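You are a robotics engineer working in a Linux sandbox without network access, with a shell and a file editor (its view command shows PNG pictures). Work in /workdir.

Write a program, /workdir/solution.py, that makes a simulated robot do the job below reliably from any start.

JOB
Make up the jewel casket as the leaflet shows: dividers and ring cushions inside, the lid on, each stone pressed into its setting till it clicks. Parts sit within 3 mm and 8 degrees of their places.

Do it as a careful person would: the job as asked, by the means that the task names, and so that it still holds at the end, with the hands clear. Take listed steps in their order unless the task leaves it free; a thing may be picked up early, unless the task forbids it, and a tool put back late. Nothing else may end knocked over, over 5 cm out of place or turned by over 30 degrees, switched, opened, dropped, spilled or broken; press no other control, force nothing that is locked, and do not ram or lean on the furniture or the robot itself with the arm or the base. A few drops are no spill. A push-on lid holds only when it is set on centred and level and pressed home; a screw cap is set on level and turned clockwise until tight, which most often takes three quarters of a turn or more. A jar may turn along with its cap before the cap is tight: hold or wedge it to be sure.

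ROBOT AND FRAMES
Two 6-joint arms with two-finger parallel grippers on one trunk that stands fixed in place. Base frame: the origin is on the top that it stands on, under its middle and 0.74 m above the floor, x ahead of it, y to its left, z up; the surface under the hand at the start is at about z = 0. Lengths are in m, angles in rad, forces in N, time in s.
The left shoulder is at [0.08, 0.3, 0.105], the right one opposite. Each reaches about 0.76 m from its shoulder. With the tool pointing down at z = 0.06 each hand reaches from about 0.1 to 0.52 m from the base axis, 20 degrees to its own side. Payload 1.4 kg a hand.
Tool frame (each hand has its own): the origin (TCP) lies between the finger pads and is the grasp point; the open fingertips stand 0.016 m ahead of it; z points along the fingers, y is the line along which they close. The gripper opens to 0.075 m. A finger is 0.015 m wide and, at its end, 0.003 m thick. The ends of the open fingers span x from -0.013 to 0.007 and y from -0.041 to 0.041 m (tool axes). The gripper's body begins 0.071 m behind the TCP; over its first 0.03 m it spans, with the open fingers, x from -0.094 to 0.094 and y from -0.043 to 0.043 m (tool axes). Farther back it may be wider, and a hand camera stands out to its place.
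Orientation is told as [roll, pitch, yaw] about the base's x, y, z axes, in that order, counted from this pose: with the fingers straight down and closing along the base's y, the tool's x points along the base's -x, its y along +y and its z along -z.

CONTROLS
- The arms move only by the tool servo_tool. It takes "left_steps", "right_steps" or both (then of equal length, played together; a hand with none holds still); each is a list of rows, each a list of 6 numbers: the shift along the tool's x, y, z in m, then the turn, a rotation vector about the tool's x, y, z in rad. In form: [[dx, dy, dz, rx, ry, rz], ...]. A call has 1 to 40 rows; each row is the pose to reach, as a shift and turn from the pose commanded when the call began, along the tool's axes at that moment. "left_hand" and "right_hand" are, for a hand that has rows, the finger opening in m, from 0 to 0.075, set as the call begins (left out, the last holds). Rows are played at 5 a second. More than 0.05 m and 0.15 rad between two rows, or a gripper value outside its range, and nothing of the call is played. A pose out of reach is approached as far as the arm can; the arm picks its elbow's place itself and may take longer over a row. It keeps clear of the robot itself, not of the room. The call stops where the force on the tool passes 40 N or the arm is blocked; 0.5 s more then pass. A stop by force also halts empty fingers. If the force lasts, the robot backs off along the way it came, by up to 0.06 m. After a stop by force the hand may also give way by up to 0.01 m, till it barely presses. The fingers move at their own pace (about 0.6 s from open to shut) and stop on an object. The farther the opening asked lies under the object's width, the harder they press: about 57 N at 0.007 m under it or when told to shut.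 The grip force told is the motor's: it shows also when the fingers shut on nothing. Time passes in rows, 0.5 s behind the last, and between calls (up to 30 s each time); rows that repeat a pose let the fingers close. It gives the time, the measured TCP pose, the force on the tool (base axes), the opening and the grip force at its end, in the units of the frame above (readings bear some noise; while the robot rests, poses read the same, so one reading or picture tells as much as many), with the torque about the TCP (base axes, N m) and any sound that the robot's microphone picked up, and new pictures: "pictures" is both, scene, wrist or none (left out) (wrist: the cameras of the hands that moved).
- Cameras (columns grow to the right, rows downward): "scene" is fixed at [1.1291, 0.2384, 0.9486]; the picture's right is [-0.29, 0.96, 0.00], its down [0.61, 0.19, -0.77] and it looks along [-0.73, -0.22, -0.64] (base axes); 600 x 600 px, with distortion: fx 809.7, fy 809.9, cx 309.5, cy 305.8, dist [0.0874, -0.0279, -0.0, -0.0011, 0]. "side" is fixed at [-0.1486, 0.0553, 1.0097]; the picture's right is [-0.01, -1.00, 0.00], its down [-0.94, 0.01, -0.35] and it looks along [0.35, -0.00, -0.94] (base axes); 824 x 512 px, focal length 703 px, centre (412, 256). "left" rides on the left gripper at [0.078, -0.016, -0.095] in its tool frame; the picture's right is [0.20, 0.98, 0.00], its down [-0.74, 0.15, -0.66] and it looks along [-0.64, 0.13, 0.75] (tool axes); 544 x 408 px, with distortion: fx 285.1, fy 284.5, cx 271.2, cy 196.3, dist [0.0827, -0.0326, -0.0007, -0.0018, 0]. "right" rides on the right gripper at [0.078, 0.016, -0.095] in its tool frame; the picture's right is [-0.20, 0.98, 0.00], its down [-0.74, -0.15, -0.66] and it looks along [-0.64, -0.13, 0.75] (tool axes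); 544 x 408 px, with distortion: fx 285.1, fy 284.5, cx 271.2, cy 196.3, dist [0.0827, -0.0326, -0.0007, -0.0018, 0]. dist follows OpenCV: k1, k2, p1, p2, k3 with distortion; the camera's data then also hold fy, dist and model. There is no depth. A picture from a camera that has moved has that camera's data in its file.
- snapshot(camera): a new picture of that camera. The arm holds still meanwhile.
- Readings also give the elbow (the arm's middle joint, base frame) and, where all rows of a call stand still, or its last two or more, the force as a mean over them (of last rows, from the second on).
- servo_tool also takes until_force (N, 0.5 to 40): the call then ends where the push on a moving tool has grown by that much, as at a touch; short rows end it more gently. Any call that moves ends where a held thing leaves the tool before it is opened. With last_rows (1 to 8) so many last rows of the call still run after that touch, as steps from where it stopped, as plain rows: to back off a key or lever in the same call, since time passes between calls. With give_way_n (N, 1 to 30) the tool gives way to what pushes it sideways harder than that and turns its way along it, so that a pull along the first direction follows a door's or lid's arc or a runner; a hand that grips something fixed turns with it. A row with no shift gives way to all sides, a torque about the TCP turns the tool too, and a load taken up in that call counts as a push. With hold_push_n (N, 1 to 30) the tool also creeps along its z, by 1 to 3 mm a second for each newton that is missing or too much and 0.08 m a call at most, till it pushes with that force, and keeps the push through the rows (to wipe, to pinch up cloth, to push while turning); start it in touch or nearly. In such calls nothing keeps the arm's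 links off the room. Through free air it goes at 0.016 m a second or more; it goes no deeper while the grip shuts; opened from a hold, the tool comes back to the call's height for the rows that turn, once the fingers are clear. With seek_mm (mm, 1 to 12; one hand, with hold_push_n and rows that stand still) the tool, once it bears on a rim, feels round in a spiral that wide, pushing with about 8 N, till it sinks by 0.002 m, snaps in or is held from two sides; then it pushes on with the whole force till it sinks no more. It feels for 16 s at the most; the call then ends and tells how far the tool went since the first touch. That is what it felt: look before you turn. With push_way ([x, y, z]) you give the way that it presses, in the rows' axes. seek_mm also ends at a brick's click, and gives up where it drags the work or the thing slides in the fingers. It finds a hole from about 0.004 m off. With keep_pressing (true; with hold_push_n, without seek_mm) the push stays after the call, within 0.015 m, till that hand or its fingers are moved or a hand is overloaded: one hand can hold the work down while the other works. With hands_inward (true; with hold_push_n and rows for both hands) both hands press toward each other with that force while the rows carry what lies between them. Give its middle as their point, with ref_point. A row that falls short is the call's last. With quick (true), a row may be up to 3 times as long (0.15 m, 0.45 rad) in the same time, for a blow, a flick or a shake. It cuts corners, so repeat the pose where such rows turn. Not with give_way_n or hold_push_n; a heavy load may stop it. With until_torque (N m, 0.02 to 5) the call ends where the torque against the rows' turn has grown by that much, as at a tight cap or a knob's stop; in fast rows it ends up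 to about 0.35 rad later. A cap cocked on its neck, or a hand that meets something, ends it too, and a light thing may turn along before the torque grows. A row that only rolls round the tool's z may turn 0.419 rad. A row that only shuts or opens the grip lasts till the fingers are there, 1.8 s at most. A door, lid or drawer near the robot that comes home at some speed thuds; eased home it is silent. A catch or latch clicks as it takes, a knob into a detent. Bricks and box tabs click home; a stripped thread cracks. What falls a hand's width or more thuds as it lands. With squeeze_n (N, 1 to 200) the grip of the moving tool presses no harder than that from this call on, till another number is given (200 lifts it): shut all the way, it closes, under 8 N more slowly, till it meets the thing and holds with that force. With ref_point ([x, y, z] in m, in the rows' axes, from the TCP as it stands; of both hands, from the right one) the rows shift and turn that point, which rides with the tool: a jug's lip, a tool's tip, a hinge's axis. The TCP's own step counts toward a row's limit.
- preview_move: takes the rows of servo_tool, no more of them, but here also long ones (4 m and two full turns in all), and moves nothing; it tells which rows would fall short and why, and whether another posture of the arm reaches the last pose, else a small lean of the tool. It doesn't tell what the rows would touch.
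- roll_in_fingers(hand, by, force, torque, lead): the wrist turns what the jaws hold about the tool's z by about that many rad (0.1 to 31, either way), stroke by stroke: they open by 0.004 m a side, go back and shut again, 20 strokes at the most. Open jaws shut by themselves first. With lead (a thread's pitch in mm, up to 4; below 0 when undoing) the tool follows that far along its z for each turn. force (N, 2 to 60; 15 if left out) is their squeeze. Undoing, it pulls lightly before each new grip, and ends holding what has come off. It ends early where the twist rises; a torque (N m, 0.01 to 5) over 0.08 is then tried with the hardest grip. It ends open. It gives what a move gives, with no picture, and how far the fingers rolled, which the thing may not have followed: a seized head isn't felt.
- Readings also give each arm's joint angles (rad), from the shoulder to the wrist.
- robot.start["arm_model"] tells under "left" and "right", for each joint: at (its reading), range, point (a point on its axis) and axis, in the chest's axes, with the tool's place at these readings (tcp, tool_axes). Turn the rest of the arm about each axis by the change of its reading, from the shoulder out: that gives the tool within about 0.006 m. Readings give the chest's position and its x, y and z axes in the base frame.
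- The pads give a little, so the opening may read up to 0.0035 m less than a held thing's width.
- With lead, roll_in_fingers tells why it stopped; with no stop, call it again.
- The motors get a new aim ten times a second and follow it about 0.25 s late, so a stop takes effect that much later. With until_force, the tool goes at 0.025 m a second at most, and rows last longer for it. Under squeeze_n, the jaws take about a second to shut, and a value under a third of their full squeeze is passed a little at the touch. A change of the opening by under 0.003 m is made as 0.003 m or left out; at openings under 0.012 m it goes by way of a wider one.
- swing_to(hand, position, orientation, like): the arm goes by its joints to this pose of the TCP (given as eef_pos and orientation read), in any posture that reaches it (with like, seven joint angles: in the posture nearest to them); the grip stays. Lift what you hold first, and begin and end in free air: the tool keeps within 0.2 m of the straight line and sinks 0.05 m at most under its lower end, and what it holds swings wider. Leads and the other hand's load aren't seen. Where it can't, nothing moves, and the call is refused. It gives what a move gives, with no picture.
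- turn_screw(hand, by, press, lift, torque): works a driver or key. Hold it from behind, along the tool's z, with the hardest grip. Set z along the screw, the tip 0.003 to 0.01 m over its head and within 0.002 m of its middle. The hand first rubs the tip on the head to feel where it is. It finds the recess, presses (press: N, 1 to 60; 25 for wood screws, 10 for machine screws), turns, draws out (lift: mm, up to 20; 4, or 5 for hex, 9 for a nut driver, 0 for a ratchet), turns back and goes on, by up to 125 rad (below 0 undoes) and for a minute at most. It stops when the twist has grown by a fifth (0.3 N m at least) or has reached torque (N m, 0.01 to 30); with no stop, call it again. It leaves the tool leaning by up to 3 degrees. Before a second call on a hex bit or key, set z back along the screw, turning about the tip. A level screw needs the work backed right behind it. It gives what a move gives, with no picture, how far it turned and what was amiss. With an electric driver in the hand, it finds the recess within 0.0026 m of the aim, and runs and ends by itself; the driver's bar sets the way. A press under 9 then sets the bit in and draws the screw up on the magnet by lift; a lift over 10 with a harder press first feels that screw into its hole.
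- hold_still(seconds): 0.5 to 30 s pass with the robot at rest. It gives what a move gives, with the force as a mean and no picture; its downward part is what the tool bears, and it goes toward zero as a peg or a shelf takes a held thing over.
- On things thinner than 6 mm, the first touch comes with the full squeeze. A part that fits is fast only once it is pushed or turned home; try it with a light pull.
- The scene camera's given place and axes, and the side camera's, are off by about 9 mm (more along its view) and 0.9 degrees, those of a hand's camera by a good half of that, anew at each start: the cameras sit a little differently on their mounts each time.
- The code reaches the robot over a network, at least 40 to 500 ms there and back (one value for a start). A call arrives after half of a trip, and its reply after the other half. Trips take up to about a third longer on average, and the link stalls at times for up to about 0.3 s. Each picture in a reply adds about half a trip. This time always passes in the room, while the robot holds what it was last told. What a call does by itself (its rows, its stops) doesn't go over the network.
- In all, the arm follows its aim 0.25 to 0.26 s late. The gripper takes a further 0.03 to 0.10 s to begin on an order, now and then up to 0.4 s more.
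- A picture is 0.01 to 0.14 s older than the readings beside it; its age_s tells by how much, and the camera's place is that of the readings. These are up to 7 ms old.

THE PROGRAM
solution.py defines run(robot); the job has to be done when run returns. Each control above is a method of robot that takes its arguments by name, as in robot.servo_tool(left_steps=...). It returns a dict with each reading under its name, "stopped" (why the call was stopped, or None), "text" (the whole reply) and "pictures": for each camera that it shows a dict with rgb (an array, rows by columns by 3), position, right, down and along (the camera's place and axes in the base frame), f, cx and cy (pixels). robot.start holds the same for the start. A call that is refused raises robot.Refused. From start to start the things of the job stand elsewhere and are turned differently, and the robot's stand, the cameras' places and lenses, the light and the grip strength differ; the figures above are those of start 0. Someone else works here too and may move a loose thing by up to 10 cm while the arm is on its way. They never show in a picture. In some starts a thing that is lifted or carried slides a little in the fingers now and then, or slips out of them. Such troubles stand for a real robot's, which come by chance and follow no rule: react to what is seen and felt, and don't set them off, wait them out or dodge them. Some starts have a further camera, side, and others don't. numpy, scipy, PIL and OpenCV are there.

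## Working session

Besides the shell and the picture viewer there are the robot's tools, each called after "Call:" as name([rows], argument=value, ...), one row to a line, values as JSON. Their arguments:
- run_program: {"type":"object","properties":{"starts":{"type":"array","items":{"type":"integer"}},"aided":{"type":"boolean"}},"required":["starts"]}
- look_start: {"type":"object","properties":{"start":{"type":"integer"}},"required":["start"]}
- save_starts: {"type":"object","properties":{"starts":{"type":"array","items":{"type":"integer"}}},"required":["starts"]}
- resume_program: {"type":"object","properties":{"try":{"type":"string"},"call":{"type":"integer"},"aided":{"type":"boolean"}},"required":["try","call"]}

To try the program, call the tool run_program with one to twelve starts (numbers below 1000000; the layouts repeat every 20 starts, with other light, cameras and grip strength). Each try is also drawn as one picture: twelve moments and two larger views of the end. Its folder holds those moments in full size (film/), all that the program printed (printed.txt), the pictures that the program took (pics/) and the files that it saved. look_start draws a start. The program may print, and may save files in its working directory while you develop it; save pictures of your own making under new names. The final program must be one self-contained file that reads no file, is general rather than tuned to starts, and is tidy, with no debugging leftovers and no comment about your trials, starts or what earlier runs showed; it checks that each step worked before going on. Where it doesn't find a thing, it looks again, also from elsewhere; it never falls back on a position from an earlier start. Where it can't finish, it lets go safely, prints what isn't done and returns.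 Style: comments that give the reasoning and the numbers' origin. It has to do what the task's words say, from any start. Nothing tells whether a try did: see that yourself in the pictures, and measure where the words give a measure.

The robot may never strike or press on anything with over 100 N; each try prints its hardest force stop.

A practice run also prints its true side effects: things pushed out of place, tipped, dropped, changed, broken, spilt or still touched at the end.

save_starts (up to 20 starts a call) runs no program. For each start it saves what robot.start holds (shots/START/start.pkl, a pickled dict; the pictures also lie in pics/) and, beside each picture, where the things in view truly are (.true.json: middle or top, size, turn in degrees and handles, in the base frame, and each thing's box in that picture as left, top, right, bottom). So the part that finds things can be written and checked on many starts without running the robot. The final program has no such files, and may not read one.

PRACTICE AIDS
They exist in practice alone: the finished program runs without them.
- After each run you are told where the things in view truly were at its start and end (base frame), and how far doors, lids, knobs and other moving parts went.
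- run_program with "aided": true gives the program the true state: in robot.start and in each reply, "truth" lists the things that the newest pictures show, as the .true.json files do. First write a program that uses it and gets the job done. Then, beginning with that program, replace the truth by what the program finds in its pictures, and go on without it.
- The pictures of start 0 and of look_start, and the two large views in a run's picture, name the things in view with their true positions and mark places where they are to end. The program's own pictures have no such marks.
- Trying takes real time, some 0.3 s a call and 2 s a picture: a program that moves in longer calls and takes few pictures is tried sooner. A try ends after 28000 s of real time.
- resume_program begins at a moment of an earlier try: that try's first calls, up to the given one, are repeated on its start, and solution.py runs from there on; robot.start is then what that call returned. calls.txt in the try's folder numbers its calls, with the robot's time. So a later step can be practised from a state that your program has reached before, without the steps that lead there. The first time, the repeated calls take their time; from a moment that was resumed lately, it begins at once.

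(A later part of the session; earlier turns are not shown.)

```bash
cd /workdir && cat src/80_job*
```

```text
# ---------------------------------------------------------------- the job

ATTEMPTS = 12  # for each part; finding a dropped one again can take several
WEDGED = 0.5 * MM  # a top that is felt this much too high is not yet down
TIPPED = 7 * MM  # a cushion that is felt this high leans on something; a push would wedge it
SPRING_BACK = 4 * MM  # by which a cushion widens once it is let go
ALL_ROUND = [np.r_[way, 0] * MM for radius in (1.2, 2.5)  # shifts to feel by, in opposite pairs
             for way in oval(radius, radius, 8)[[0, 4, 2, 6, 1, 5, 3, 7]]]


class Job:
    """Fits the parts one by one. Each is taken, brought to its seat, put in and checked."""

    def __init__(self, robot):
        self.bench = Bench(robot)
        self.planner = Planner(self.bench)
        self.last = None  # the part that was last worked on
        self.source = None  # the tool's pose when it was taken
        self.shunned = []

    def make_up(self):
        self.bench.survey()
        for kind in KIT:
            while self.bench.free_seats(kind):
                self._fit_one(kind)

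    def _fit_one(self, kind):
        self.shunned, failures, stops = [], 0, 0
        while failures < ATTEMPTS and stops < ATTEMPTS:
            try:
                if failures:
                    self.free_hands()
                part = self.last = self._next_part(kind)
                if self._fit(part):
                    print(f'{kind.name}: fitted')
                    return
                stops += 1
            except Trouble as trouble:
                print(f'{kind.name}: {trouble}')
                if isinstance(trouble, Slip):
                    self.bench.land(self.last)
                failures += 1
        raise Trouble(f'the {kind.name} could not be fitted')

    def _fit(self, part):
        """Gets a part into its seat, or else to where it can be gripped better. Gives which."""
        arm = min(self.bench.arms, key=lambda arm: length(arm.foot - part.middle))
        seat = self.bench.seat_under(part) if part.kind is CUSHION else None
        if seat is None:
            arm, direct = self._take(arm, part)
            if by_edges(part):
                arm, direct = self._hand_over(arm, part), True
            if direct and self._bring_home(arm, part):
                return True
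        elif part.perched:
            arm = self._draw_out(part, seat)
        else:  # it has fallen in by itself
            self.bench.go(arm, raised(self.planner.touch(arm, part, 0), 2 * HOVER))
            self._confirm(arm, part, seat)
            return True
        self._set_down(arm, part)
        return False

    # ------------------------------------------------------------ taking a part

    def _next_part(self, kind):
        near = np.zeros(3) if self.last is None else self.last.middle
        if self.bench.missing(kind):
            self.bench.search(kind, near)
        return min(self.bench.loose(kind), key=lambda part: part.doubts + length(part.middle - near))

    def _take(self, arm, part):
        """Looks at a part from the side and then from over the grip, until the grip that is best
        for what the views show is the one that the hand is over. Then takes it. If two views leave
        it unsure which way up the part lies, a third comes from yet another side."""
        bench, views, eyes, sightings = self.bench, [], [], 0
        note('take', None, None, kind=part.kind.name, at=part.middle * 1e3)  #D
        prospects = self.planner.prospects(part)
        for _ in range(9):
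            pick = self.planner.pick(part, prospects, shunned=self.shunned)
            settled, planned = sightings > (1 if part.sure else 3), []
            if pick:
                arm, over = pick.arm, raised(pick.tool, HOVER)
                note('  pick', arm, over, score=round(pick.score, 2), lean=round(pick.lean / DEG), gap=pick.gap * 1e3, part=part)  #D
                if settled and self._is_over(pick):
                    self.shunned.append(pick)
                    return arm, self._grasp(pick, part) and pick.direct
                planned = [apply(over, arm.mount[:3, 3])]
            if pick and (settled or sightings % 2):
                self.shunned.append(pick)
                bench.go(arm, over, gap=pick.gap)
                if self._is_over(pick):
                    self.shunned.pop()
            else:
                bench.go(arm, self.planner.side_view(arm, part, eyes + planned), gap=WIDE_OPEN)
            view = bench.look(arm)
            eyes.append(view.eye)
            if part not in bench.parts:
                raise Trouble('it is no longer where it was')
            # Views from one place share their errors, so only the newest of them counts.
            newest = [old for old in views[-3:] if length(old.eye - view.eye) > 0.03] + [view]
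            sightings += 1
            if bench.locate(part, newest):
                views = newest
            elif views and part.share_in_sight(view, bench.obstacles(part)) < 0.5:
                part.sure = False  # something stands before it, so views from the side have to do
            else:
                views = [view] if bench.locate(part, [view]) else []
                sightings = len(views)
        part.doubts += 1
        raise Trouble('no sure grip was found')

    def _draw_out(self, part, seat):
        """A cushion that stands tipped in its compartment shows too little of itself to be located.
        But whichever way it has tipped, it sticks up where the fingers let go of it, 13 mm over its
        seat, and it reaches down to the floor. Gives the arm that holds it."""
        home = self.bench.seat_pose(CUSHION, seat)
        part.place, part.perched = raised(home, 13 * MM), False
        pick = self.planner.pick(part, self.planner.prospects(part))
        if pick is None:
            raise Trouble('the fingers cannot get at it')
        self.bench.go(pick.arm, raised(pick.tool, HOVER), gap=pick.gap)
        self.bench.look(pick.arm)
        part.place = home
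        self._grasp(pick, part)
        return pick.arm

    @staticmethod
    def _is_over(pick):
        """Whether the hand is near enough for its calibration to hold all the way to the grip."""
        arm, over = pick.arm, raised(pick.tool, HOVER)
        return (length(over[:3, 3] - arm.tool[:3, 3]) < 12 * MM
                and angle_between(over, arm.tool) < 25 * DEG and abs(arm.gap - pick.gap) < 2.5 * MM)

    def _grasp(self, pick, part):
        """Closes the fingers on a part and lifts it. Gives whether it lies flat between them."""
        arm = pick.arm
        tolerance = np.array([1.5, 3, 1] if part.kind in STONES else [2.5, 4, 1.5]) * MM
        for height in (11, 7, 7, 7):  # the arm may overshoot, and can only go down exactly
            arm.move(raised(pick.tool, height * MM), stride=0.01)
            left = arm.lower(pick.tool)
            if left > 3 * MM:
                raise Trouble('the fingers came down on something')
            goal = apply(raised(pick.tool, max(left, 0)), (0, 0, 0))  # so little short will do
            if (np.abs(apply(inverse(arm.tool), goal)) < tolerance).all():
                break
        edgewise = arm.gap > 0.02 and part.kind in DIVIDERS and pick.width > 0.01
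        if edgewise:  # the edge is only 3 mm high, so the fingertips go down till they touch
            left = arm.lower(raised(pick.tool, -1.5 * MM))
        if left > MM:
            arm.ease()
        self._close(arm, part, pick.tool, pick.width, 15 if edgewise else part.kind.squeeze)
        self.source = arm.tool
        self._check_hold(arm, part)  #D
        arm.move(raised(arm.tool, 20 * MM), stride=0.006)
        return arm.gap < pick.width + 0.5 * MM

    @staticmethod
    def _close(arm, part, tool, width, squeeze):
        """Shuts the fingers on a part, for which they were meant to be at the given pose."""
        opening = arm.gap
        arm.set_gap(0, squeeze_n=squeeze)
        note('  closed', arm, tool, gap=round(arm.gap * 1e3, 1), width=width * 1e3)  #D
        if not 0.3 * width < arm.gap < width + 3 * MM:
            found = 'something wider' if arm.gap > width else 'nothing'
            arm.set_gap(opening, squeeze_n=200)
            raise Trouble(f'the fingers closed on {found}')
        # Closing centres the part between the pads; along them, it stays where it lay.
        offset = to_twist(inverse(arm.tool) @ tool) * (1, 0, 1, 0, 1, 0)
        arm.load, arm.load_gap = part, arm.gap
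        part.hold = from_twist(offset) @ inverse(tool) @ part.place

    def _hand_over(self, giver, part):
        """Held by its edges, a divider cannot be stood up, since one finger would be under it. So
        the other hand takes it by its faces, in the air. Gives that arm."""
        bench, taker = self.bench, self.bench.partner(giver)
        self._check_hold(giver, part, True)
        tool, way = self.planner.meeting(giver, part)
        bench.go(giver, tool)
        self._check_hold(giver, part, True)
        part.place = giver.tool @ part.hold
        goal, back = part.place @ way, pose(-UP * HANDOVER_WAY)
        note('  offer', giver, tool, part=part)  #D
        taker.travel(goal @ back, bench.furniture(), gap=HANDOVER_GAP)
        try:
            bench.look(taker)
            taker.move(goal @ pose(-UP * 6 * MM), stride=0.008)
            for _ in range(3):
                taker.creep(goal)
            self._close(taker, part, goal, 2 * part.kind.size[1], part.kind.squeeze)
        except Trouble:
            taker.move(taker.tool @ back, stride=0.01)
            raise
        giver.load = None
        giver.set_gap(giver.gap + 2 * RELEASE, squeeze_n=200)
        giver.move(giver.tool @ back, stride=0.01)
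        bench.park(giver)
        self._check_hold(taker, part, True)
        return taker

    def _check_hold(self, arm, part, unsure=False):
        """Looks, and follows a part that has slid in the fingers. The lid always swings a little
        on its knob; for a divider, the view is only good to 2 mm. Stones and cushions show too
        little of themselves between the fingers: if they have slid, they miss their seat."""
        view = self.bench.look(arm)
        seen = part.in_hand(view, arm.tool) if isinstance(part, Panel) else None
        note('  hold', None, None, part=part, slid=None if seen is None else np.r_[(apply(seen, part.kind.middle) - apply(part.hold, part.kind.middle)) * 1e3, to_twist(seen @ inverse(part.hold))[3:] / DEG], gap=round(arm.gap * 1e3, 1))  #D
        if seen is not None and (unsure or part.kind is LID or length(
                apply(seen, part.kind.corners) - apply(part.hold, part.kind.corners)).max() > 3 * MM):
            part.hold = seen

    def _let_go(self, arm):
        """Opens the fingers a little, and rises."""
        arm.ease()
        part = arm.unload()
        arm.set_gap(max(arm.gap + RELEASE + SPRING_BACK * (part.kind is CUSHION), 0.013), squeeze_n=200)
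        arm.move(raised(arm.tool, HOVER), stride=0.008)

    def _set_down(self, arm, part):
        """Sets a part on a free place of the mat, to be taken anew; failing that, where it was."""
        for _ in range(3):
            tool = self.planner.stop(arm, part)
            on_mat = tool is not None
            tool = tool if on_mat else self.source
            note('set down', arm, tool, tilt=round(tilt_of(tool @ part.hold) / DEG), on_mat=on_mat)  #D
            self.bench.go(arm, raised(tool, HOVER))
            self._check_hold(arm, part)
            others = [thing for other in self.bench.parts if other is not part
                      for thing in other.obstacles()]
            if clearance(tool @ part.hold, part.kind.corners, others) > 2 * MM:
                break
        if on_mat:
            tool = raised(tool, MAT_TOP - apply(tool @ part.hold, part.kind.corners)[:, 2].min())
        arm.move(raised(tool, 9 * MM), stride=0.01)
        arm.lower(raised(tool, -MM))
        self._let_go(arm)
        if on_mat and tilt_of(part.place) < 40 * DEG:
            part.place = level(part.place, MAT_TOP)
        self.shunned = []
        self.bench.look(arm)

    def free_hands(self):
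        """After trouble: gets rid of what is held without dropping it, and rises."""
        for arm in sorted(self.bench.arms, key=lambda arm: arm.load is None):
            arm.ease()
            if arm.load is not None:
                arm.rise()
                self._set_down(arm, arm.load)
            if arm.gap < 0.013:
                arm.set_gap(0.013, squeeze_n=200)
            arm.rise()

    # ------------------------------------------------------------ putting a part in

    def _bring_home(self, arm, part):
        """Puts the held part into a seat, unless it needs another grip. Gives whether it did.
        A divider is tried more often, since it stands poorly outside its clips."""
        for _ in range(5 if part.kind in DIVIDERS else 2):
            put = self.planner.put(arm, part)
            if put is None:
                break
            seat = self.bench.seat_pose(part.kind, put.seat)
            try:
                self._put_in(arm, part, put)
            except Trouble as trouble:
                # Only a stone bounces away if it is lost right over its seat; the others may fall in.
                near = part.kind not in STONES and length((part.place - seat)[:2, 3]) < 8 * MM
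                if arm.load is None and not near:
                    raise
                print(f'{part.kind.name}: {trouble}')
                arm.ease()
                arm.rise()
            if arm.load is None:
                self._confirm(arm, part, put.seat)
                return True
        return False

    def _put_in(self, arm, part, put):
        """Takes the held part down into a seat, and lets go of it."""
        kind, bench = part.kind, self.bench

        def tool_at(height, along=0.0, pitch=0.0):
            """The tool's pose with the part this far from its seat, by the newest view."""
            return (bench.seat_pose(kind, put.seat) @ put.turn
                    @ pose((along, 0, height), (0, pitch, 0)) @ inverse(part.hold))

        note('put', arm, put.tool, seat=put.seat)  #D
        drop = release_height(kind, part.hold)
        start = kind.lead + drop
        bench.go(arm, tool_at(start + 0.025))
        self._check_hold(arm, part)
        arm.move(tool_at(start + 9 * MM), stride=0.008)
        self._check_hold(arm, part)
        if kind is CUSHION:
            self._drop_cushion(arm, tool_at(drop))
            return
        if kind in DIVIDERS:
            self._slot_divider(arm, part, tool_at)
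        elif kind is LID:
            if arm.lower(tool_at(0), ALL_ROUND) > 2 * MM:
                raise Trouble('it does not go into the rim')
            for force in (6, 12, 12, 6):
                arm.creep(tool_at(0), force)
        else:
            arm.heard = ''
            arm.lower(tool_at(1.5 * MM))  # the mouth of the setting holds it 1.8 mm over its seat
            self._press_till_click(arm, tool_at(0), 23)
        note('  in', arm, tool_at(0))  #D
        self._let_go(arm)

    @staticmethod
    def _drop_cushion(arm, goal):
        """The fingers open right where the way down ends, since any further move would let the
        hand stray by some millimetres and the cushion tip over a rib. Fingertips that have sunk
        between the dividers cannot open, and would lift the casket; they take hold again."""
        if arm.lower(goal, ALL_ROUND) > 3 * MM:
            raise Trouble('it does not go in between the dividers')
        note('  in', arm, goal)  #D
        held = arm.gap
        arm.set_gap(held + RELEASE + SPRING_BACK)
        note('  dropped', arm, goal, gap=round(arm.gap * 1e3, 1))  #D
        if arm.gap < held + RELEASE:
            arm.set_gap(0)
            raise Trouble('the fingers find no room to open')
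        arm.unload()
        arm.ease()
        arm.move(raised(arm.tool, HOVER), stride=0.008, squeeze_n=200)

    def _slot_divider(self, arm, part, tool_at):
        """The divider is only 1 mm shorter than the casket, and the rim has no chamfer. So one end
        dips in first and is pushed to its wall; then the other end is sure to clear the rim.
        Further down, the ends find their slots between the ribs, again one after the other.
        Heights are counted from the seat: the rim is 30 mm over it, and the ribs 21.7 mm."""
        dip = 3.5 * MM / part.kind.size[0]
        end = max((1, -1), key=lambda end: arm.reach(tool_at(33 * MM, 0, end * dip)[None])[1][0])
        across = tool_at(0)[:3, 1]
        feel = [across * shift * MM for shift in (1.2, -1.2, 2.4, -2.4)]
        left = arm.lower(tool_at(29.5 * MM, -2.5 * MM * end, end * dip))
        if left > 1.5 * MM:
            raise Trouble('it does not clear the rim')
        for along, height in ((0, 29.5), (2, 29), (3.5, 28.7), (3.5, 28.4)):
            arm.creep(tool_at(height * MM + min(left, 0), along * MM * end, end * dip))
            note('      wall', arm, tool_at(29 * MM, 0, end * dip))  #D
        arm.lower(tool_at(27.5 * MM, 2 * MM * end, end * dip))  # lest that end rise over the rim
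        if arm.lower(tool_at(25.5 * MM, 2 * MM * end, end * dip / 4)) > 1.5 * MM:
            raise Trouble('it does not clear the rim')
        # With that end at its wall, the divider is half a millimetre off the middle.
        shift = (inverse(tool_at(0) @ part.hold) @ arm.tool @ part.hold)[0, 3] - 0.5 * MM * end
        part.hold = part.hold @ pose((-shift, 0, 0))
        arm.ease()
        self.bench.look(arm)
        for _ in range(2):  # the wall may have dragged it off the line of its slots
            arm.creep(tool_at(25 * MM, 0, end * dip / 4))
        for height, pitch, push in ((20.5, end * dip * 0.6, 1), (16, 0, 1), (0, 0, 3)):
            if arm.lower(tool_at(height * MM, 0, pitch), feel, push) > 2 * MM:
                raise Trouble('it does not go into its slots')

    @staticmethod
    def _press_till_click(arm, goal, most):
        """Presses harder and harder, in steps of 5 N. The robot itself stops at 40 N."""
        for force in range(3, most + 1, 5):
            if not arm.clicked:
                arm.creep(goal, force, RUBBING_LAG if force < 5 else MOST_LAG)
                note('      press', arm, goal, force=force, heard=arm.heard)  #D
        if not arm.clicked: note('  no click', arm, goal)  #D

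    # ------------------------------------------------------------ checking a part

    def _confirm(self, arm, part, seat):
        """Counts a part as fitted once touch, sight or sound shows it in its seat."""
        place = self.bench.seat_pose(part.kind, seat)
        if part.kind is LID:
            self._confirm_lid(arm, part, place)
        elif part.kind in STONES:
            self._confirm_stone(arm, part, seat)
        else:
            self._confirm_inset(arm, part, place)
        self.bench.count_as_fitted(part, seat)

    def _confirm_inset(self, arm, part, seat):
        """A divider or a cushion is home when its top is felt at the right height. One that has
        stuck on its way down is pushed, and felt anew."""
        for force in (10, 0) if part.kind is CUSHION else (10, 18, 25, 0):
            part.place = seat
            excess = self._press_top(arm, part, force)
            if excess < WEDGED or (part.kind is CUSHION and excess > TIPPED):
                break
        part.place, part.perched = seat, excess > 1.5 * MM
        if excess < -4.5 * MM:
            self.bench.forget(part)
            raise Trouble('it is not to be felt in its seat')
        if part.perched:
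            raise Trouble(f'its top is {excess / MM:.0f} mm too high')

    def _confirm_lid(self, arm, part, seat):
        part.place = seat
        if not part.locate([self.bench.look(arm)], [box(seat, 1, 1, -1, 0)]):
            raise Trouble('it is not to be seen on the casket')
        note('  lid', None, None, off=to_twist(inverse(seat) @ part.place) * np.r_[[1e3] * 3, [1 / DEG] * 3])  #D
        if length((part.place - seat)[:3, 3]) > 2.5 * MM or angle_between(part.place, seat) > 2 * DEG:
            raise Trouble('it does not sit in the rim')
        self.bench.lid = part

    def _confirm_stone(self, arm, part, seat):
        """Only the click counts: a stone that is upside down lies just as deep. If the fingertips
        met the bezel first, the stone has not clicked yet, or has popped out again. It is then
        pressed on its top."""
        bench = self.bench
        for presses_left in (2, 1, 0):
            part.seat, part.place = seat, bench.seat_pose(part.kind, seat)
            blob = part.blob_in(bench.alone(part, bench.look(arm)))
            note('  done', None, None, part=part, miss=blob and round(blob.miss(part.middle) * 1e3, 1))  #D
            if blob and arm.clicked:
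                return
            part.seat = None
            # A finger that hides some of the patch shifts its middle.
            if not (presses_left and blob and blob.miss(part.middle) < (3 + 6 * (1 - blob.whole)) * MM):
                break
            self._press_top(arm, part, 33)
        part.perched = blob is not None
        raise Trouble('it has not clicked into its setting')

    def _press_top(self, arm, part, force):
        """Feels for a part's top with the fingertips and, if need be, presses it with up to some
        force. Gives how much higher than due the top was; the arm's flex makes that read 1 to
        2 mm low. A cushion is felt on both sides of its slit, and not pressed if it has tipped."""
        cushion = part.kind is CUSHION
        tool = self.planner.touch(arm, part, 0.016 * cushion)
        arm.move(raised(tool, HOVER), stride=0.01, gap=0.016 * cushion)
        self.bench.look(arm)
        if not cushion:
            arm.move(raised(tool, 9 * MM), stride=0.01)
        arm.lower(raised(tool, -5 * MM), push=3)
        off = arm.tool[:3, 3] - tool[:3, 3]
        excess = off[2]
        if cushion and length(off[:2]) > 4 * MM:  # the fingers have slid down a slope
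            excess = max(excess, 0) + 2 * length(off[:2])
        note('  touch', arm, tool, across=round(abs(tool[:3, 1] @ part.place[:3, 0]), 2), excess=round(excess * 1e3, 1))  #D
        if part.kind in STONES:
            self._press_till_click(arm, tool, force)
        elif force and WEDGED <= excess < (TIPPED if cushion else np.inf):
            for share in (0.4, 0.7, 1, 1):
                arm.creep(tool, share * force)
                note('      push', arm, tool, force=share * force)  #D
        arm.ease()
        arm.move(raised(arm.tool, HOVER), stride=0.01)
        return excess

    def undone(self):
        return [f'{len(self.bench.free_seats(kind))} x {kind.name}'
                for kind in KIT if self.bench.free_seats(kind)]


def run(robot):
    job = Job(robot)
    try:
        job.make_up()
    except (Trouble, robot.Refused) as trouble:
        print(f'Stopped, because {trouble}. Not fitted: {", ".join(job.undone())}.')
    try:
        job.free_hands()
        for arm in job.bench.arms:
            job.bench.park(arm)
    except (Trouble, robot.Refused) as trouble:
        print(f'The hands could not withdraw fully, because {trouble}.')
```

```bash
cd /workdir && cat src/70_planner.py
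```

```text
# ---------------------------------------------------------------- choosing grips and places

MOST_LEAN = 43 * DEG  # beyond it, the gripper's body reaches as low as the fingertips
SPARES = np.array([16, 7.5, 4.2]) * MM  # how much wider than a part the fingers open, by the room
RELEASE = 6 * MM  # how much wider they open to let go
HANDOVER_GAP = 24 * MM  # the two arms' calibrations may differ by some millimetres
HANDOVER_WAY = 50 * MM  # how far the hands come and go along their fingers
HOVER = 30 * MM  # the height over a part or a seat from which the hand takes its aim

Pick = collections.namedtuple('Pick', 'score arm tool width gap direct lean')
Put = collections.namedtuple('Put', 'tool seat turn')


def lean_in(hold):
    """The angle between the fingers and the upright of the part that they hold."""
    return np.arccos(np.clip(-hold[..., 2, 2], -1, 1))


def release_height(kind, hold):
    """How high over its seat a part is let go. The fingers find no room beside a cushion, so
    they stay 2 mm over the dividers, and it falls the rest of the way."""
    tips = apply(inverse(hold), [(7 * MM, 0, FINGERTIP), (-5 * MM, 0, FINGERTIP)])[..., 2].min(-1)
    return (LONG_DIVIDER.size[2] + 2 * MM - tips) * (kind is CUSHION)


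class Planner:
    """Chooses the arm, the grip and the place. A part that one grip cannot bring home, because it
    lies on its side or out of one arm's reach, is set down on the mat on its way."""

    def __init__(self, bench):
        self.bench = bench

    @staticmethod
    def rate(arm, tools, gap, lead, obstacles):
        """Rates tool poses up to 1, by the room that the joints and the hand have left, and as
        -inf where they have too little, there or a lead higher up. Below 0 are the last resorts:
        a pose may seem to lack room toward the robot, which is only estimated, and a finger that
        grazes something by a millimetre mostly slides past it."""
        scores = np.full(len(tools), -np.inf)
        index = np.flatnonzero(tools[:, 2, 2] < -np.cos(MOST_LEAN))
        if len(index):
            margins, room = np.minimum(*(arm.reach(raised(tools[index], up), gap)[1:]
                                         for up in (0, lead)))
            usable = (margins > LIMIT_MARGIN) & (room > -8 * MM)
            index, margins, room = index[usable], margins[usable], room[usable]
        if len(index):
            hand = arm.hand(gap)
            tips = apply(tools[index], (0, 0, FINGERTIP))[:, 2].min()
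            # Heights are known best, so the fingertips may come closer to what lies below them.
            below = clearance(tools[index], hand, [o for o in obstacles if o.top < tips], 2 * MM)
            beside = clearance(tools[index], hand, [o for o in obstacles if o.top >= tips], 8 * MM)
            quality = np.min([margins / 0.15, np.minimum(below / (2 * MM) + 0.2, 1),
                              np.interp(beside / MM, (-1, 0.8, 8), (-5, 0.1, 1), -np.inf),
                              np.interp(room / MM, (-8, 8, 28), (-1, 0.45, 1))], 0)
            scores[index] = np.where(below > 0.8 * MM, quality, -np.inf)
        return scores

    def _rate_puts(self, arm, part, holds, widths):
        """Tool poses and their scores for each hold, free seat and turn of the part."""
        kind, bench = part.kind, self.bench
        seats = bench.free_seats(kind)
        goals = np.array([bench.seat_pose(kind, seat) for seat in seats])[:, None] @ kind.turns
        holds = holds[:, None, None]
        tools = raised(goals @ inverse(holds), release_height(kind, holds))
        scores = self.rate(arm, tools.reshape(-1, 4, 4), max(widths) + RELEASE, kind.lead,
                           bench.obstacles(part)).reshape(tools.shape[:3])
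        scores[scores < -1] = -np.inf
        # The lid's pinch is weak against twisting, and the others' against a push from aside.
        scores[lean_in(holds[:, 0, 0]) > 25 * DEG] = -np.inf
        # Stretched out, the arm moves in jerks of some millimetres.
        scores -= 4 * np.maximum(length((tools[..., :3, 3] - arm.foot)[..., :2]) - 0.38, 0)
        return tools, scores, seats

    def put(self, arm, part):
        """The best way to a seat with the part held as it is, or None."""
        if abs(part.hold[1, 2]) > np.sin(6 * DEG):
            return None
        tools, scores, seats = self._rate_puts(arm, part, part.hold[None], [arm.gap + MM])
        seat, turn = np.unravel_index(scores.argmax(), scores.shape[1:])
        if not np.isfinite(scores.max()):
            return None
        return Put(tools[0, seat, turn], seats[seat], part.kind.turns[turn])

    def prospects(self, part):
        """For each arm and grip, the score of the best way to a seat."""
        grips = part.kind.grips
        fine = [k for k, way in enumerate(grips) if not way.rough and lean_in(way.pose) < 25 * DEG]
        holds = inverse(np.array([grips[k].pose for k in fine]))
        prospects = {arm: np.full(len(grips), -np.inf) for arm in self.bench.arms}
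        for arm in self.bench.arms:
            scores = self._rate_puts(arm, part, holds, [grips[k].width for k in fine])[1]
            prospects[arm][fine] = scores.max((1, 2))
        return prospects

    def pick(self, part, prospects, place=None, shunned=()):
        """The best way to take a part where it lies or would lie, or None. Ways like the shunned
        picks, which have failed, come last."""
        kind, obstacles = part.kind, self.bench.obstacles(part)
        place = part.place if place is None else place
        poses, widths, _, faults = (np.array(column) for column in zip(*kind.grips))
        picks = []
        for arm, spare, width in itertools.product(self.bench.arms, SPARES, set(widths)):
            if length(place[:3, 3] - arm.foot) > 0.62:
                continue
            own = np.tile(np.flatnonzero(widths == width), len(kind.turns))
            tools = place @ np.repeat(kind.turns, (widths == width).sum(), 0) @ poses[own]
            scores = self.rate(arm, tools, width + spare, 12 * MM, obstacles)
            direct = np.isfinite(prospects[arm][own])
            scores = np.where(direct, np.minimum(scores, prospects[arm][own]) + 3, scores)
            if kind in DIVIDERS and np.isfinite(prospects[self.bench.partner(arm)]).any():
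                scores += ~direct  # it can be passed on to an arm that reaches the seat
            scores -= faults[own] + 0.3 * (spare < SPARES).sum()
            scores -= 0.12 * np.minimum(angle_between(arm.tool, tools), 1)  # saves turning about
            for failed in shunned:
                scores -= 2 * (failed.arm is arm) * (angle_between(failed.tool, tools) < 20 * DEG)
            leans = lean_in(poses[own])
            picks += [Pick(scores[k], arm, tools[k], width, width + spare, direct[k], leans[k])
                      for k in np.argsort(-scores)[:25] if np.isfinite(scores[k])]
        return self._best_allowed(picks)

    @staticmethod
    def _best_allowed(picks):
        """The best pick, once those that the robot would cut short are marked down, or None."""
        best = None
        for pick in sorted(picks, key=lambda pick: -pick.score)[:60]:
            if best and best.score >= pick.score:
                break
            room = pick.arm.room_at(pick.tool, pick.gap)
            score = pick.score + np.interp(room / MM, (-3, 3), (-8, 0), -np.inf)
            if score > (best.score if best else -np.inf):
                best = pick._replace(score=score)
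        return best

    def _free_spots(self, part, arms):
        """Places on the mat with room for a part, those that both arms reach easily first."""
        spots = np.array(list(itertools.product(np.arange(-0.1, 0.101, 0.02),
                                                np.arange(-0.28, 0.281, 0.02), [MAT_TOP + 5 * MM])))
        reach = length(part.kind.size[:2])
        room = np.min([obstacle.distance(spots) for obstacle in self.bench.obstacles(part)
                       if obstacle.top > MAT_TOP + MM], 0) - reach
        inside = (MAT_HALF - np.abs(spots[:, :2])).min(1) - reach
        strain = np.max([np.abs(length(spots - arm.foot) - 0.28) for arm in arms], 0)
        order = np.argsort(strain - 2 * np.minimum(room, 0.04))
        return [spots[k] * (1, 1, 0) for k in order if room[k] > 8 * MM and inside[k] > 0]

    def stop(self, arm, part):
        """The tool pose at which to set the held part down so that its next grip is a better one.

        Let go with up to 32 degrees of tilt, a stone or cushion falls on its foot (it tips over at
        about 45). If the hand cannot lean far enough for that, the part is laid on its side.
        """
        kind, prospects = part.kind, self.prospects(part)
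        finishers = [other for other in self.bench.arms if np.isfinite(prospects[other]).any()]
        pitches = np.arange(-42, 43, 3) * DEG
        tilts = tilt_of(np.array([tool_pose((0, 0, 0), 0, pitch) for pitch in pitches]) @ part.hold)
        costs = np.where(tilts < (32 if len(kind.rests) > 1 else 6) * DEG, tilts,
                         1 + np.abs(tilts - 90 * DEG) if len(kind.rests) > 1 else np.inf)
        turned = np.array([[tool_pose((0, 0, 0), yaw, pitch) for pitch in pitches]
                           for yaw in np.arange(0, 360, 20) * DEG]).reshape(-1, 4, 4)
        costs, held = np.tile(costs, len(turned) // len(pitches)), turned @ part.hold
        shifts = -apply(held, kind.middle)
        shifts[:, 2] = MAT_TOP - apply(held, kind.corners)[..., 2].min(1)
        helper = arm if arm in finishers or not finishers else finishers[0]
        options, obstacles = [], self.bench.obstacles(part)
        for spot in self._free_spots(part, [arm, helper])[:40:2]:
            tools = pose(spot + shifts) @ turned
            scores = self.rate(arm, tools, arm.gap + RELEASE + MM, 8 * MM, obstacles) / 6 - costs
            for k in np.argsort(-scores)[:12:3]:
                if not np.isfinite(scores[k]):
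                    break
                lying = tools[k] @ part.hold
                upright = costs[k] < 1
                rest = flat(*spot[:2], MAT_TOP, yaw_of(lying)) if upright else lying
                pick = self.pick(part, prospects, rest)
                if pick:
                    good = pick.direct if upright else pick.lean < 66 * DEG
                    ease = min(pick.score - 3 * pick.direct, 0.5)
                    options.append((scores[k] + good + 0.2 * ease, tools[k]))
                    if good and upright and pick.score > 3.3 and scores[k] + costs.min() > -0.25:
                        return tools[k]
            if len(options) >= 24:
                break
        return max(options, key=lambda option: option[0])[1] if options else None

    def meeting(self, giver, part):
        """Where a divider that is held by its edges is passed on: the pose of the hand that has it,
        and the other hand's grip. The two stand at right angles, each leaning to its own side."""
        kind, taker = part.kind, self.bench.partner(giver)
        prospects = np.maximum(self.prospects(part)[taker], -2)
        own = apply(inverse(part.hold), giver.hand(giver.gap + 2 * RELEASE))
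        grips, merits = [], []
        for turn, (way, prospect) in itertools.product(kind.turns, zip(kind.grips, prospects)):
            room = 0 if way.rough else cdist(own, apply(turn @ way.pose, taker.hand(HANDOVER_GAP))).min()
            if room > 10 * MM:
                grips.append(turn @ way.pose)
                merits.append(prospect - way.fault + min(room, 0.025) / 0.02)
        across = unit(taker.foot - giver.foot)
        between_arms = (taker.foot + giver.foot) / 2 + UP * (TRAVEL_HEIGHT + 0.01)
        places = np.array([pose(between_arms + (ahead, aside, 0), UP * yaw * DEG)
                           @ pose(turn=(tilt * DEG, 0, 0)) @ pose(-kind.middle)
                           for ahead in (0.16, 0.21) for aside in (-0.04, 0.04)
                           for yaw in range(0, 360, 15) for tilt in (-55, -45, -35, 35, 45, 55)])

        def ease(arm, tools, side):
            scores = np.full(len(tools), -np.inf)
            index = np.flatnonzero((tools[:, :3, 2] @ across * side > 0.3) & (tools[:, 2, 2] < -0.35))
            if len(index):
                margins, room = np.minimum(*(arm.reach(tools[index] @ pose(-UP * back))[1:]
                                             for back in (0, HANDOVER_WAY)))
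                room = np.minimum(room, clearance(tools[index], arm.hand(), self.bench.furniture()))
                scores[index] = np.where((margins > 0.06) & (room > 0.015),
                                         np.minimum(margins / 0.2, 1), -np.inf)
            return scores

        tools = places @ inverse(part.hold)
        scores = ease(giver, tools, 1)
        best = np.argsort(-scores)[:60]
        if not grips or not np.isfinite(scores[best[0]]):
            raise Trouble('the hands find no place to meet')
        takes = places[best, None] @ np.array(grips)
        scores = scores[best, None] + ease(taker, takes.reshape(-1, 4, 4), -1).reshape(len(best), -1)
        place, way = np.unravel_index((scores + merits).argmax(), scores.shape)
        if not np.isfinite(scores[place, way]):
            raise Trouble('the hands find no place to meet')
        note('  meet', None, None, grips=len(grips), ease=round(scores[place, way], 2), merit=round(merits[way], 2))  #D
        return tools[best[place]], grips[way]

    def touch(self, arm, part, gap):
        """The tool pose that sets the fingertips on the middle of a seated part's top. On a divider
        they stand beside the crossing, and crosswise, since they would slide off its edge."""
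        top = apply(part.place, UP * part.kind.size[2])
        along = part.place[:3, 0] * (part.kind in DIVIDERS)
        tools = np.array([tool_pose(top + along * side * MM, yaw * DEG, pitch * DEG)
                          for side in (-11, 11) for yaw in range(0, 360, 15)
                          for pitch in range(-24, 25, 6)])
        tools = pose(tools[:, :3, 3] - apply(tools, (MM, 0, FINGERTIP))) @ tools
        tools = raised(tools, top[2] - apply(tools, arm.hand(gap))[..., 2].min(1))
        others = [thing for thing in self.bench.obstacles(part) if thing.top > top[2] + 4 * MM]
        scores = (self.rate(arm, tools, gap, 12 * MM, others) - 3 * lean_in(tools)
                  + 2 * np.minimum(np.abs(tools[:, :3, 1] @ along), 0.75)
                  - angle_between(arm.tool, tools) / 4 - 5 * length(tools[:, :3, 3] - arm.tool[:3, 3]))
        if not np.isfinite(scores.max()):
            raise Trouble('the fingers cannot get at its top')
        return tools[scores.argmax()]

    def side_view(self, arm, part, eyes, elevation=33 * DEG):
        """A tool pose from which the camera sees a part close, from low down, and from another side
        than the given eyes do. Outlines from two sides tell how the part lies."""
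        obstacles, others = self.bench.obstacles(), self.bench.obstacles(part)
        tools = np.array([pose(part.middle, UP * yaw) @ tool_pose((-back, 0, height), 0, pitch)
                          for yaw in np.arange(0, 360, 20) * DEG for back in (0, 0.03)
                          for height in (0.04, 0.06, 0.085)
                          for pitch in np.array([-34, -20, 0, 20]) * DEG])
        scores = self.rate(arm, tools, WIDE_OPEN, 0, obstacles)
        scores[clearance(tools, arm.hand(), obstacles) < 0.012] = -np.inf
        view = arm.blank_view()
        for k in np.flatnonzero(np.isfinite(scores)):
            view.camera = tools[k] @ arm.mount
            sight = view.eye - part.middle
            apart = min([length(unit(sight) - unit(eye - part.middle)) for eye in eyes] + [0.85])
            scores[k] = (scores[k] / 2 + apart - abs(np.arcsin(unit(sight)[2]) - elevation)
                         - 3 * length(sight) + 2 * part.share_in_sight(view, others))
        if not np.isfinite(scores.max()):
            raise Trouble(f'no camera gets near the {part.kind.name}')
        return tools[scores.argmax()]
```

```bash
cd /workdir && cat src/60_bench.py
```

```text
# ---------------------------------------------------------------- the bench

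TABLE_CELLS = np.array(list(itertools.product(np.arange(-0.28, 0.29, 0.02),
                                              np.arange(-0.54, 0.55, 0.02), [MAT_TOP])))


class Bench:
    """What is known of the bench and the things on it, and the looking that keeps it known."""

    def __init__(self, robot):
        self.arms = [Arm(robot, 'right'), Arm(robot, 'left')]
        self.casket = np.eye(4)  # it has about 1 mm of play in its frame
        self.lid = None  # the part, once it is on the casket
        self.leaflet = None
        self.parts = []
        self.glimpses = []  # what looked like a part, but was too far off or not wholly in view
        self.clips = []
        self.surveyed = False  # from then on, a divider that is missed has left its clips

    def loose(self, kind):
        return [part for part in self.parts if part.kind is kind and part.seat is None]

    def free_seats(self, kind):
        taken = [part.seat for part in self.parts if part.kind is kind]
        return [seat for seat in range(len(kind.seats)) if seat not in taken]

    def seat_pose(self, kind, seat):
        return (self.lid.place if kind in STONES else self.casket) @ kind.seats[seat]

    def seat_under(self, part):
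        """The free seat that a part has at least begun to sink into, or None."""
        for seat in self.free_seats(part.kind):
            off = part.middle - apply(self.seat_pose(part.kind, seat), part.kind.middle)
            if length(off[:2]) < 12 * MM and off[2] < part.kind.lead - 3 * MM:
                return seat
        return None

    def missing(self, kind):
        return sum(part.doubts < 1 for part in self.loose(kind)) < len(self.free_seats(kind))

    # ------------------------------------------------------------ what is in the way

    def furniture(self):
        """The tall things. Until the leaflet is located, it counts as wide and near."""
        things = [box(self.arms[0].calibration.base, radius, None, 0, top)  # the robot's mast
                  for radius, top in ((50, 45), (40, 95), (22, 1000))]
        for arm in self.arms:
            things += [box(pose(arm.foot), 40, None, 0, 60), box(pose(arm.foot), 55, None, 60, 160)]
        place, half = (flat(0.135, 0), 300) if self.leaflet is None else (self.leaflet, 215)
        easel = place @ pose(turn=(0, LEAFLET_LEAN, 0)) @ pose((0.1, 0, 0))
        workbench = flat(0, 0.78)  # stands on the table, 0.27 m beyond the end of the mat
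        return things + [box(easel, 102, half, -100, LEAFLET_LENGTH / MM),
                         box(workbench, 600, 200, 0, 165)]

    def floors(self):
        """The level tops that a part may rest on. A stone that misses its setting stays perched
        on the bezel, which is 1.7 mm wider all round."""
        inside = [box(self.casket, 42, 64, 12, 16)]
        if self.lid:
            inside = [box(self.lid.place, 68, 46.65, -28, 8.5)] + [
                box(self.seat_pose(kind, seat), *kind.outline(1.7), -9, SETTING_DEPTH)
                for kind in STONES for seat in self.free_seats(kind)]
        return [TABLE_BOX, MAT_BOX] + inside + FRAME_BARS

    def walls(self):
        return four_walls(self.casket, 47, 69, 5, 46)

    def land(self, part):
        """Takes a dropped part to stand on what is below it; the search for it begins there.
        A divider will have fallen over, and has to be spotted anew."""
        if part.kind in DIVIDERS:
            self.forget(part)
        tops = [thing.top for thing in self.floors() + self.walls()
                if thing.distance(np.r_[part.middle[:2], thing.top]) < part.kind.size[1]]
        part.place = level(part.place, max(tops, default=0))

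    def obstacles(self, but=None):
        """All that stands still, but for one part."""
        parts = [part for part in self.parts if part is not but and part.hold is None]
        return (self.furniture() + self.floors() + self.walls() + self.clips
                + [obstacle for part in parts for obstacle in part.obstacles()])

    # ------------------------------------------------------------ moving the arms about

    def park(self, arm):
        """Brings an arm out to its own side, clear of the other one and of the workbench."""
        outward = 1 if arm.side == 'left' else -1
        aside = np.clip(0.5 - abs(arm.foot[1]), 0, 0.1) if arm.placed else 0.05
        place = tool_pose(arm.foot + (FREE_RADIUS, outward * aside, 0.16), outward * aside * 6)
        if length(arm.tool[:3, 3] - place[:3, 3]) > 0.03:
            arm.swing(arm.posture(place), self.furniture() if self.leaflet is not None else [])

    def partner(self, arm):
        return self.arms[1 - self.arms.index(arm)]

    def make_way(self, arm):
        self.park(self.partner(arm))

    def go(self, arm, target, **options):
        self.make_way(arm)
        arm.travel(target, self.furniture(), **options)

    # ------------------------------------------------------------ looking

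    def look(self, arm):
        """Takes a picture and learns all that it can tell."""
        view = arm.picture()
        clear = view
        if arm.load is not None:
            arm.load.place = arm.tool @ arm.load.hold
            clear = view.without([arm.load.corners], 8)
        self._track(arm, clear)
        view.camera = clear.camera
        if arm.load is not None:
            arm.load.place = arm.tool @ arm.load.hold
        self._follow_casket(clear)
        self._follow_parts(clear)
        return view

    def alone(self, part, view):
        """The view without the parts whose patches of colour might merge with a part's own."""
        alike = [part.kind] + [AMETHYST] * (part.kind is LAPIS)
        return view.without([other.corners for other in self.parts
                             if other.kind in alike and other is not part], 2)

    def locate(self, part, views):
        neighbours = self.walls() + self.clips + [
            obstacle for other in self.parts if other is not part for obstacle in other.obstacles(0)]
        return part.locate([self.alone(part, view) for view in views], self.floors(), neighbours)

    def _track(self, arm, view):
        """Corrects the arm's calibration by the outlines of the mat and the frame. Two thirds of
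        them usually match; if fewer do, the calibration may be worse than it believes."""
        untouched = all(part.seat is None and part.hold is None for part in self.parts)
        marks = [MAT, FRAME] + ([OPENING] + RIBS if untouched else [])
        ahead = carry_twist(pose(-apply(arm.tool, (0, 0, 0.05))))[:3]

        def fit_within(doubt):
            pixels = np.sqrt(np.linalg.eigvalsh(ahead @ doubt @ ahead.T).max()) * view.focal[0] / 0.2
            reaches = [reach for reach in (20, 14, 10) if reach < 5 * pixels] + [6, 4, 3, 2, 2]
            return Fit([view], marks, np.eye(4), doubt, reaches, hidden_on_bench)

        fit = fit_within(arm.calibration.doubt(arm.angles))
        if fit.share < 0.6:
            wider = fit_within(arm.calibration.doubt(arm.angles) * 30)
            note('    wider', None, None, share=round(fit.share, 2), wider=round(wider.share, 2))  #D
            if wider.share > fit.share + 0.2:
                fit = wider
                arm.calibration.covariance *= 30
        before = arm.tool  #D
        if fit.count > 30 and fit.share > 0.3:
            arm.calibration.correct(arm.angles, fit)
            view.camera = arm.tool @ arm.mount
        note('    track', arm, before, n=fit.count, share=round(fit.share, 2))  #D

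    def _follow_casket(self, view):
        """Fits the casket, or the lid on it, to this very view. What is left of the calibration's
        error then shifts hand and target alike."""
        covariance = spread((MM, MM, 0.4 * MM), np.array([0.15, 0.15, 0.6]) * DEG)
        fitted = [part for part in self.parts if part.seat is not None]
        if length(view.eye) > 0.3:
            return
        if self.lid:
            stones = [part.corners for part in fitted if part.kind in STONES]
            guess = level(self.lid.place, LID.seats[0][2, 3])
            fit = Fit([view.without(stones, 2)], BEZELS, guess, covariance, (5, 3, 2, 2))
        else:
            fit = Fit([view], [OPENING] + RIBS, level(self.casket, 0), covariance, (5, 3, 2, 2),
                      hidden_on_bench)
        note('    casket', None, None, lid=bool(self.lid), n=fit.count, share=round(fit.share, 2), at=to_twist(fit.place) * np.r_[[1e3] * 3, [1 / DEG] * 3])  #D
        if fit.count < 40 or fit.share < 0.35:
            return
        if self.lid:
            self.lid.place = fit.place
        else:
            self.casket = fit.place
        for part in fitted:
            if part is not self.lid and (part.kind in STONES) == bool(self.lid):
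                part.place = self.seat_pose(part.kind, part.seat)

    def _follow_parts(self, view):
        """Keeps the list of loose parts true, since someone may move them."""
        floors, screens = self.floors(), self.walls() + self.furniture()
        for part in [part for part in self.parts if part.seat is None and part.hold is None]:
            if part.follow(view, floors) or part.follow(self.alone(part, view), floors):
                part.misses = 0
            elif part.share_in_sight(view, self.obstacles(part)) > 0.8:
                part.misses += 2 if length(part.middle - view.eye) < 0.22 else 1
                if part.misses >= 2:
                    note('    lost', None, None, kind=part.kind.name, at=part.middle * 1e3)  #D
                    self.forget(part)
        spotted = [part for kind in [CUSHION] + STONES if self.free_seats(kind)
                   for part in spot_lumps(view, kind, floors)]
        missed = [kind for kind in DIVIDERS if self.missing(kind)]
        if missed and self.surveyed:
            rest = view.without([part.corners for part in self.parts if part.kind in DIVIDERS], 1)
            spotted += [part for kind in missed for part in spot_fallen_divider(rest, kind)]
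            spotted += [FallenDivider(part.kind, part.place, part.whole)
                        for part in spot_dividers(rest) if part.kind in missed]
        elif missed:
            spotted += spot_dividers(view)
        if self.missing(LID):
            spotted += spot_lid(view)
        for part in spotted:
            if self._known(part, view) or any(screen.hides(part.middle, view.eye, 3 * MM)
                                              for screen in screens):
                continue
            if part.whole and part.confirm(view, floors):
                note('    new', None, None, kind=part.kind.name, at=part.middle * 1e3)  #D
                self._add(part)
            elif self._unexplained(part):
                note('    glimpse', None, None, kind=part.kind.name, at=part.middle * 1e3)  #D
                self.glimpses.append(part)

    def _unexplained(self, glimpse):
        return self.missing(glimpse.kind) and all(
            obstacle.distance(glimpse.middle) > 12 * MM
            for part in self.parts for obstacle in part.obstacles())

    def _known(self, part, view):
        """Whether what was spotted is a known part, or a mere reflection or shadow on one."""
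        ray = unit(part.middle - view.eye)
        for other in self.parts:
            beside = length(np.cross(other.middle - view.eye, ray))
            if other.kind is part.kind and beside < min(other.kind.radius, 0.02) + 5 * MM:
                return True
            if (isinstance(part, Lump) and other.kind is not LID
                    and other.obstacles()[0].hides(part.middle, view.eye)):
                return True
        return False

    def forget(self, part):
        self.parts = [other for other in self.parts if other is not part]

    def count_as_fitted(self, part, seat):
        self.forget(part)  # in case that a view has missed it meanwhile
        self.parts.append(part)
        part.seat = seat

    def _add(self, part):
        part.doubts = 0.0 if self.missing(part.kind) else 0.9  # one too many, unless one was moved
        self.parts.append(part)
        if part.kind in DIVIDERS and not self.surveyed:  # it stands in two clips, which stay behind
            self.clips += [box(part.place @ flat(end * (part.kind.size[0] - 10 * MM), 0), 7, 8.5, 0, 8)
                           for end in (-1, 1)]

    # ------------------------------------------------------------ searching

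    def _place(self, arm, view):
        """If a view shows the whole casket, the arm works in the bench frame from then on.
        Gives whether it does, and else where a part of the casket was glimpsed."""
        place, share = spot_casket(view, (0.3, 0))
        fit = Fit([view], [OPENING, FRAME], place, spread(0.01, 0.08), (14, 10, 7, 5, 3),
                  hidden_on_bench)
        if share > 0.6 and fit.share > 0.5:
            middle = apply(fit.place, UP * 0.03)
            arm.calibration.base = inverse(flat(*middle[:2], 0, yaw_of(fit.place)))
            arm.placed = True
            view.camera = arm.tool @ arm.mount
            self._track(arm, view)
            arm.balance_colours(view)
        return arm.placed, [place[:3, 3]] if share > 0.15 else []

    def _find_casket(self, arm):
        """Looks for the casket, at first in the base frame."""
        # Both arms have to reach it, so it stands near the middle line, about 0.3 m ahead.
        guesses = ([apply(inverse(other.calibration.base), (0, 0, 0))
                    for other in self.arms if other.placed]
                   + [np.array([0.29, y, 0]) for y in (-0.07, 0.08, -0.22, 0.22)])
        for _ in range(9):
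            angles = arm.aim_at(guesses.pop(0), 0.17) if guesses else None
            if angles is None:
                continue
            arm.swing(angles, [], gap=WIDE_OPEN)
            view = arm.picture()
            placed, hints = self._place(arm, view)
            if placed:
                return view
            guesses = hints + guesses
        raise Trouble(f'the {arm.side} camera did not find the casket')

    def _chances(self, view, points=TABLE_CELLS, size=15 * MM):
        """For each point, the chance that a view finds a part of this half length there. It has to
        show it whole. Up to 0.27 m away, nine in ten are recognised; at 0.37 m, hardly any."""
        around = points + np.c_[oval(size, size, 6), np.zeros(6)][:, None]
        shown = view.shows(view.project(around), 10).all(0)
        for screen in [CASKET_BOX] + self.furniture():
            shown[shown] = ~screen.hides(points[shown], view.eye, 8 * MM)
        return shown * np.clip(9 * (0.37 - length(points - view.eye)), 0, 0.9)

    def _stands(self):
        """Postures all over the bench to look from, each with its arm and the view it would give."""
        furniture = self.furniture()
        for arm in self.arms:
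            blank, hand = arm.blank_view(), arm.hand()
            for x, y, roll in itertools.product((-0.2, -0.13, -0.06, 0.02, 0.1),
                                                np.arange(-0.4, 0.41, 0.1), (-1.3, 0, 1.3)):
                aim = np.array([x, y, 0])
                angles = arm.aim_at(aim, 0.16, roll) if 0.13 < length(aim - arm.foot) < 0.46 else None
                tool = None if angles is None else arm.calibration.tool(angles)
                if tool is not None and clearance(tool, hand, furniture) > 0.02:
                    view = copy.copy(blank)
                    view.camera = tool @ arm.mount
                    yield arm, angles, view

    def _roam(self, weights):
        """Moves one hand at a time to where it shows a glimpsed part, or else the most of what is
        still unseen, and yields its arm. The weights tell how much each cell of the table matters."""
        stands, arm = list(self._stands()), None
        chances = [self._chances(view) for _, _, view in stands]
        weights = weights * np.all([thing.distance(TABLE_CELLS) > 0 for thing in self.furniture()], 0)
        while stands:
            gains = np.array(chances) @ weights / weights.sum()
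            self.glimpses = [part for part in self.glimpses if self._unexplained(part)]
            if self.glimpses:
                part = self.glimpses.pop()
                gains += [self._chances(view, part.middle[None], part.kind.size[0])[0] * 5
                          for _, _, view in stands]
            best = np.argmax(gains * [1.5 if other is arm else 1 for other, _, _ in stands])
            arm, angles, _ = stands.pop(best)
            weights = weights * (1 - chances.pop(best))
            self.make_way(arm)
            arm.swing(angles, self.furniture(), gap=WIDE_OPEN)
            yield arm

    def survey(self):
        """Locates the casket, the leaflet and, as far as possible, every part."""
        views = []
        for arm in self.arms:
            views.append(self._find_casket(arm))
            self.park(arm)
        stops = self._roam(0.05 + (np.abs(TABLE_CELLS[:, :2]) < (0.2, 0.4)).all(1))
        for arm in itertools.islice(stops, 8):
            views.append(arm.picture())
            self._track(arm, views[-1])
        self.leaflet = spot_leaflet(views)
        for view in views:
            self._follow_parts(view)
        for _ in range(14):
            if any(self.missing(kind) for kind in KIT):
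                self.look(next(stops))
        self.surveyed = True

    def search(self, kind, near):
        """Looks for a part that is not where it was, from there outward. With others of its kind
        at hand, the search is only to learn whether it lies in their way, and ends sooner."""
        stops = self._roam(1 / (0.1 + length(TABLE_CELLS - near)) ** 3)
        for _ in range(5 if self.loose(kind) else 24):
            if self.missing(kind):
                self.look(next(stops))
        if not self.loose(kind):
            raise Trouble(f'no {kind.name} is to be seen')
```

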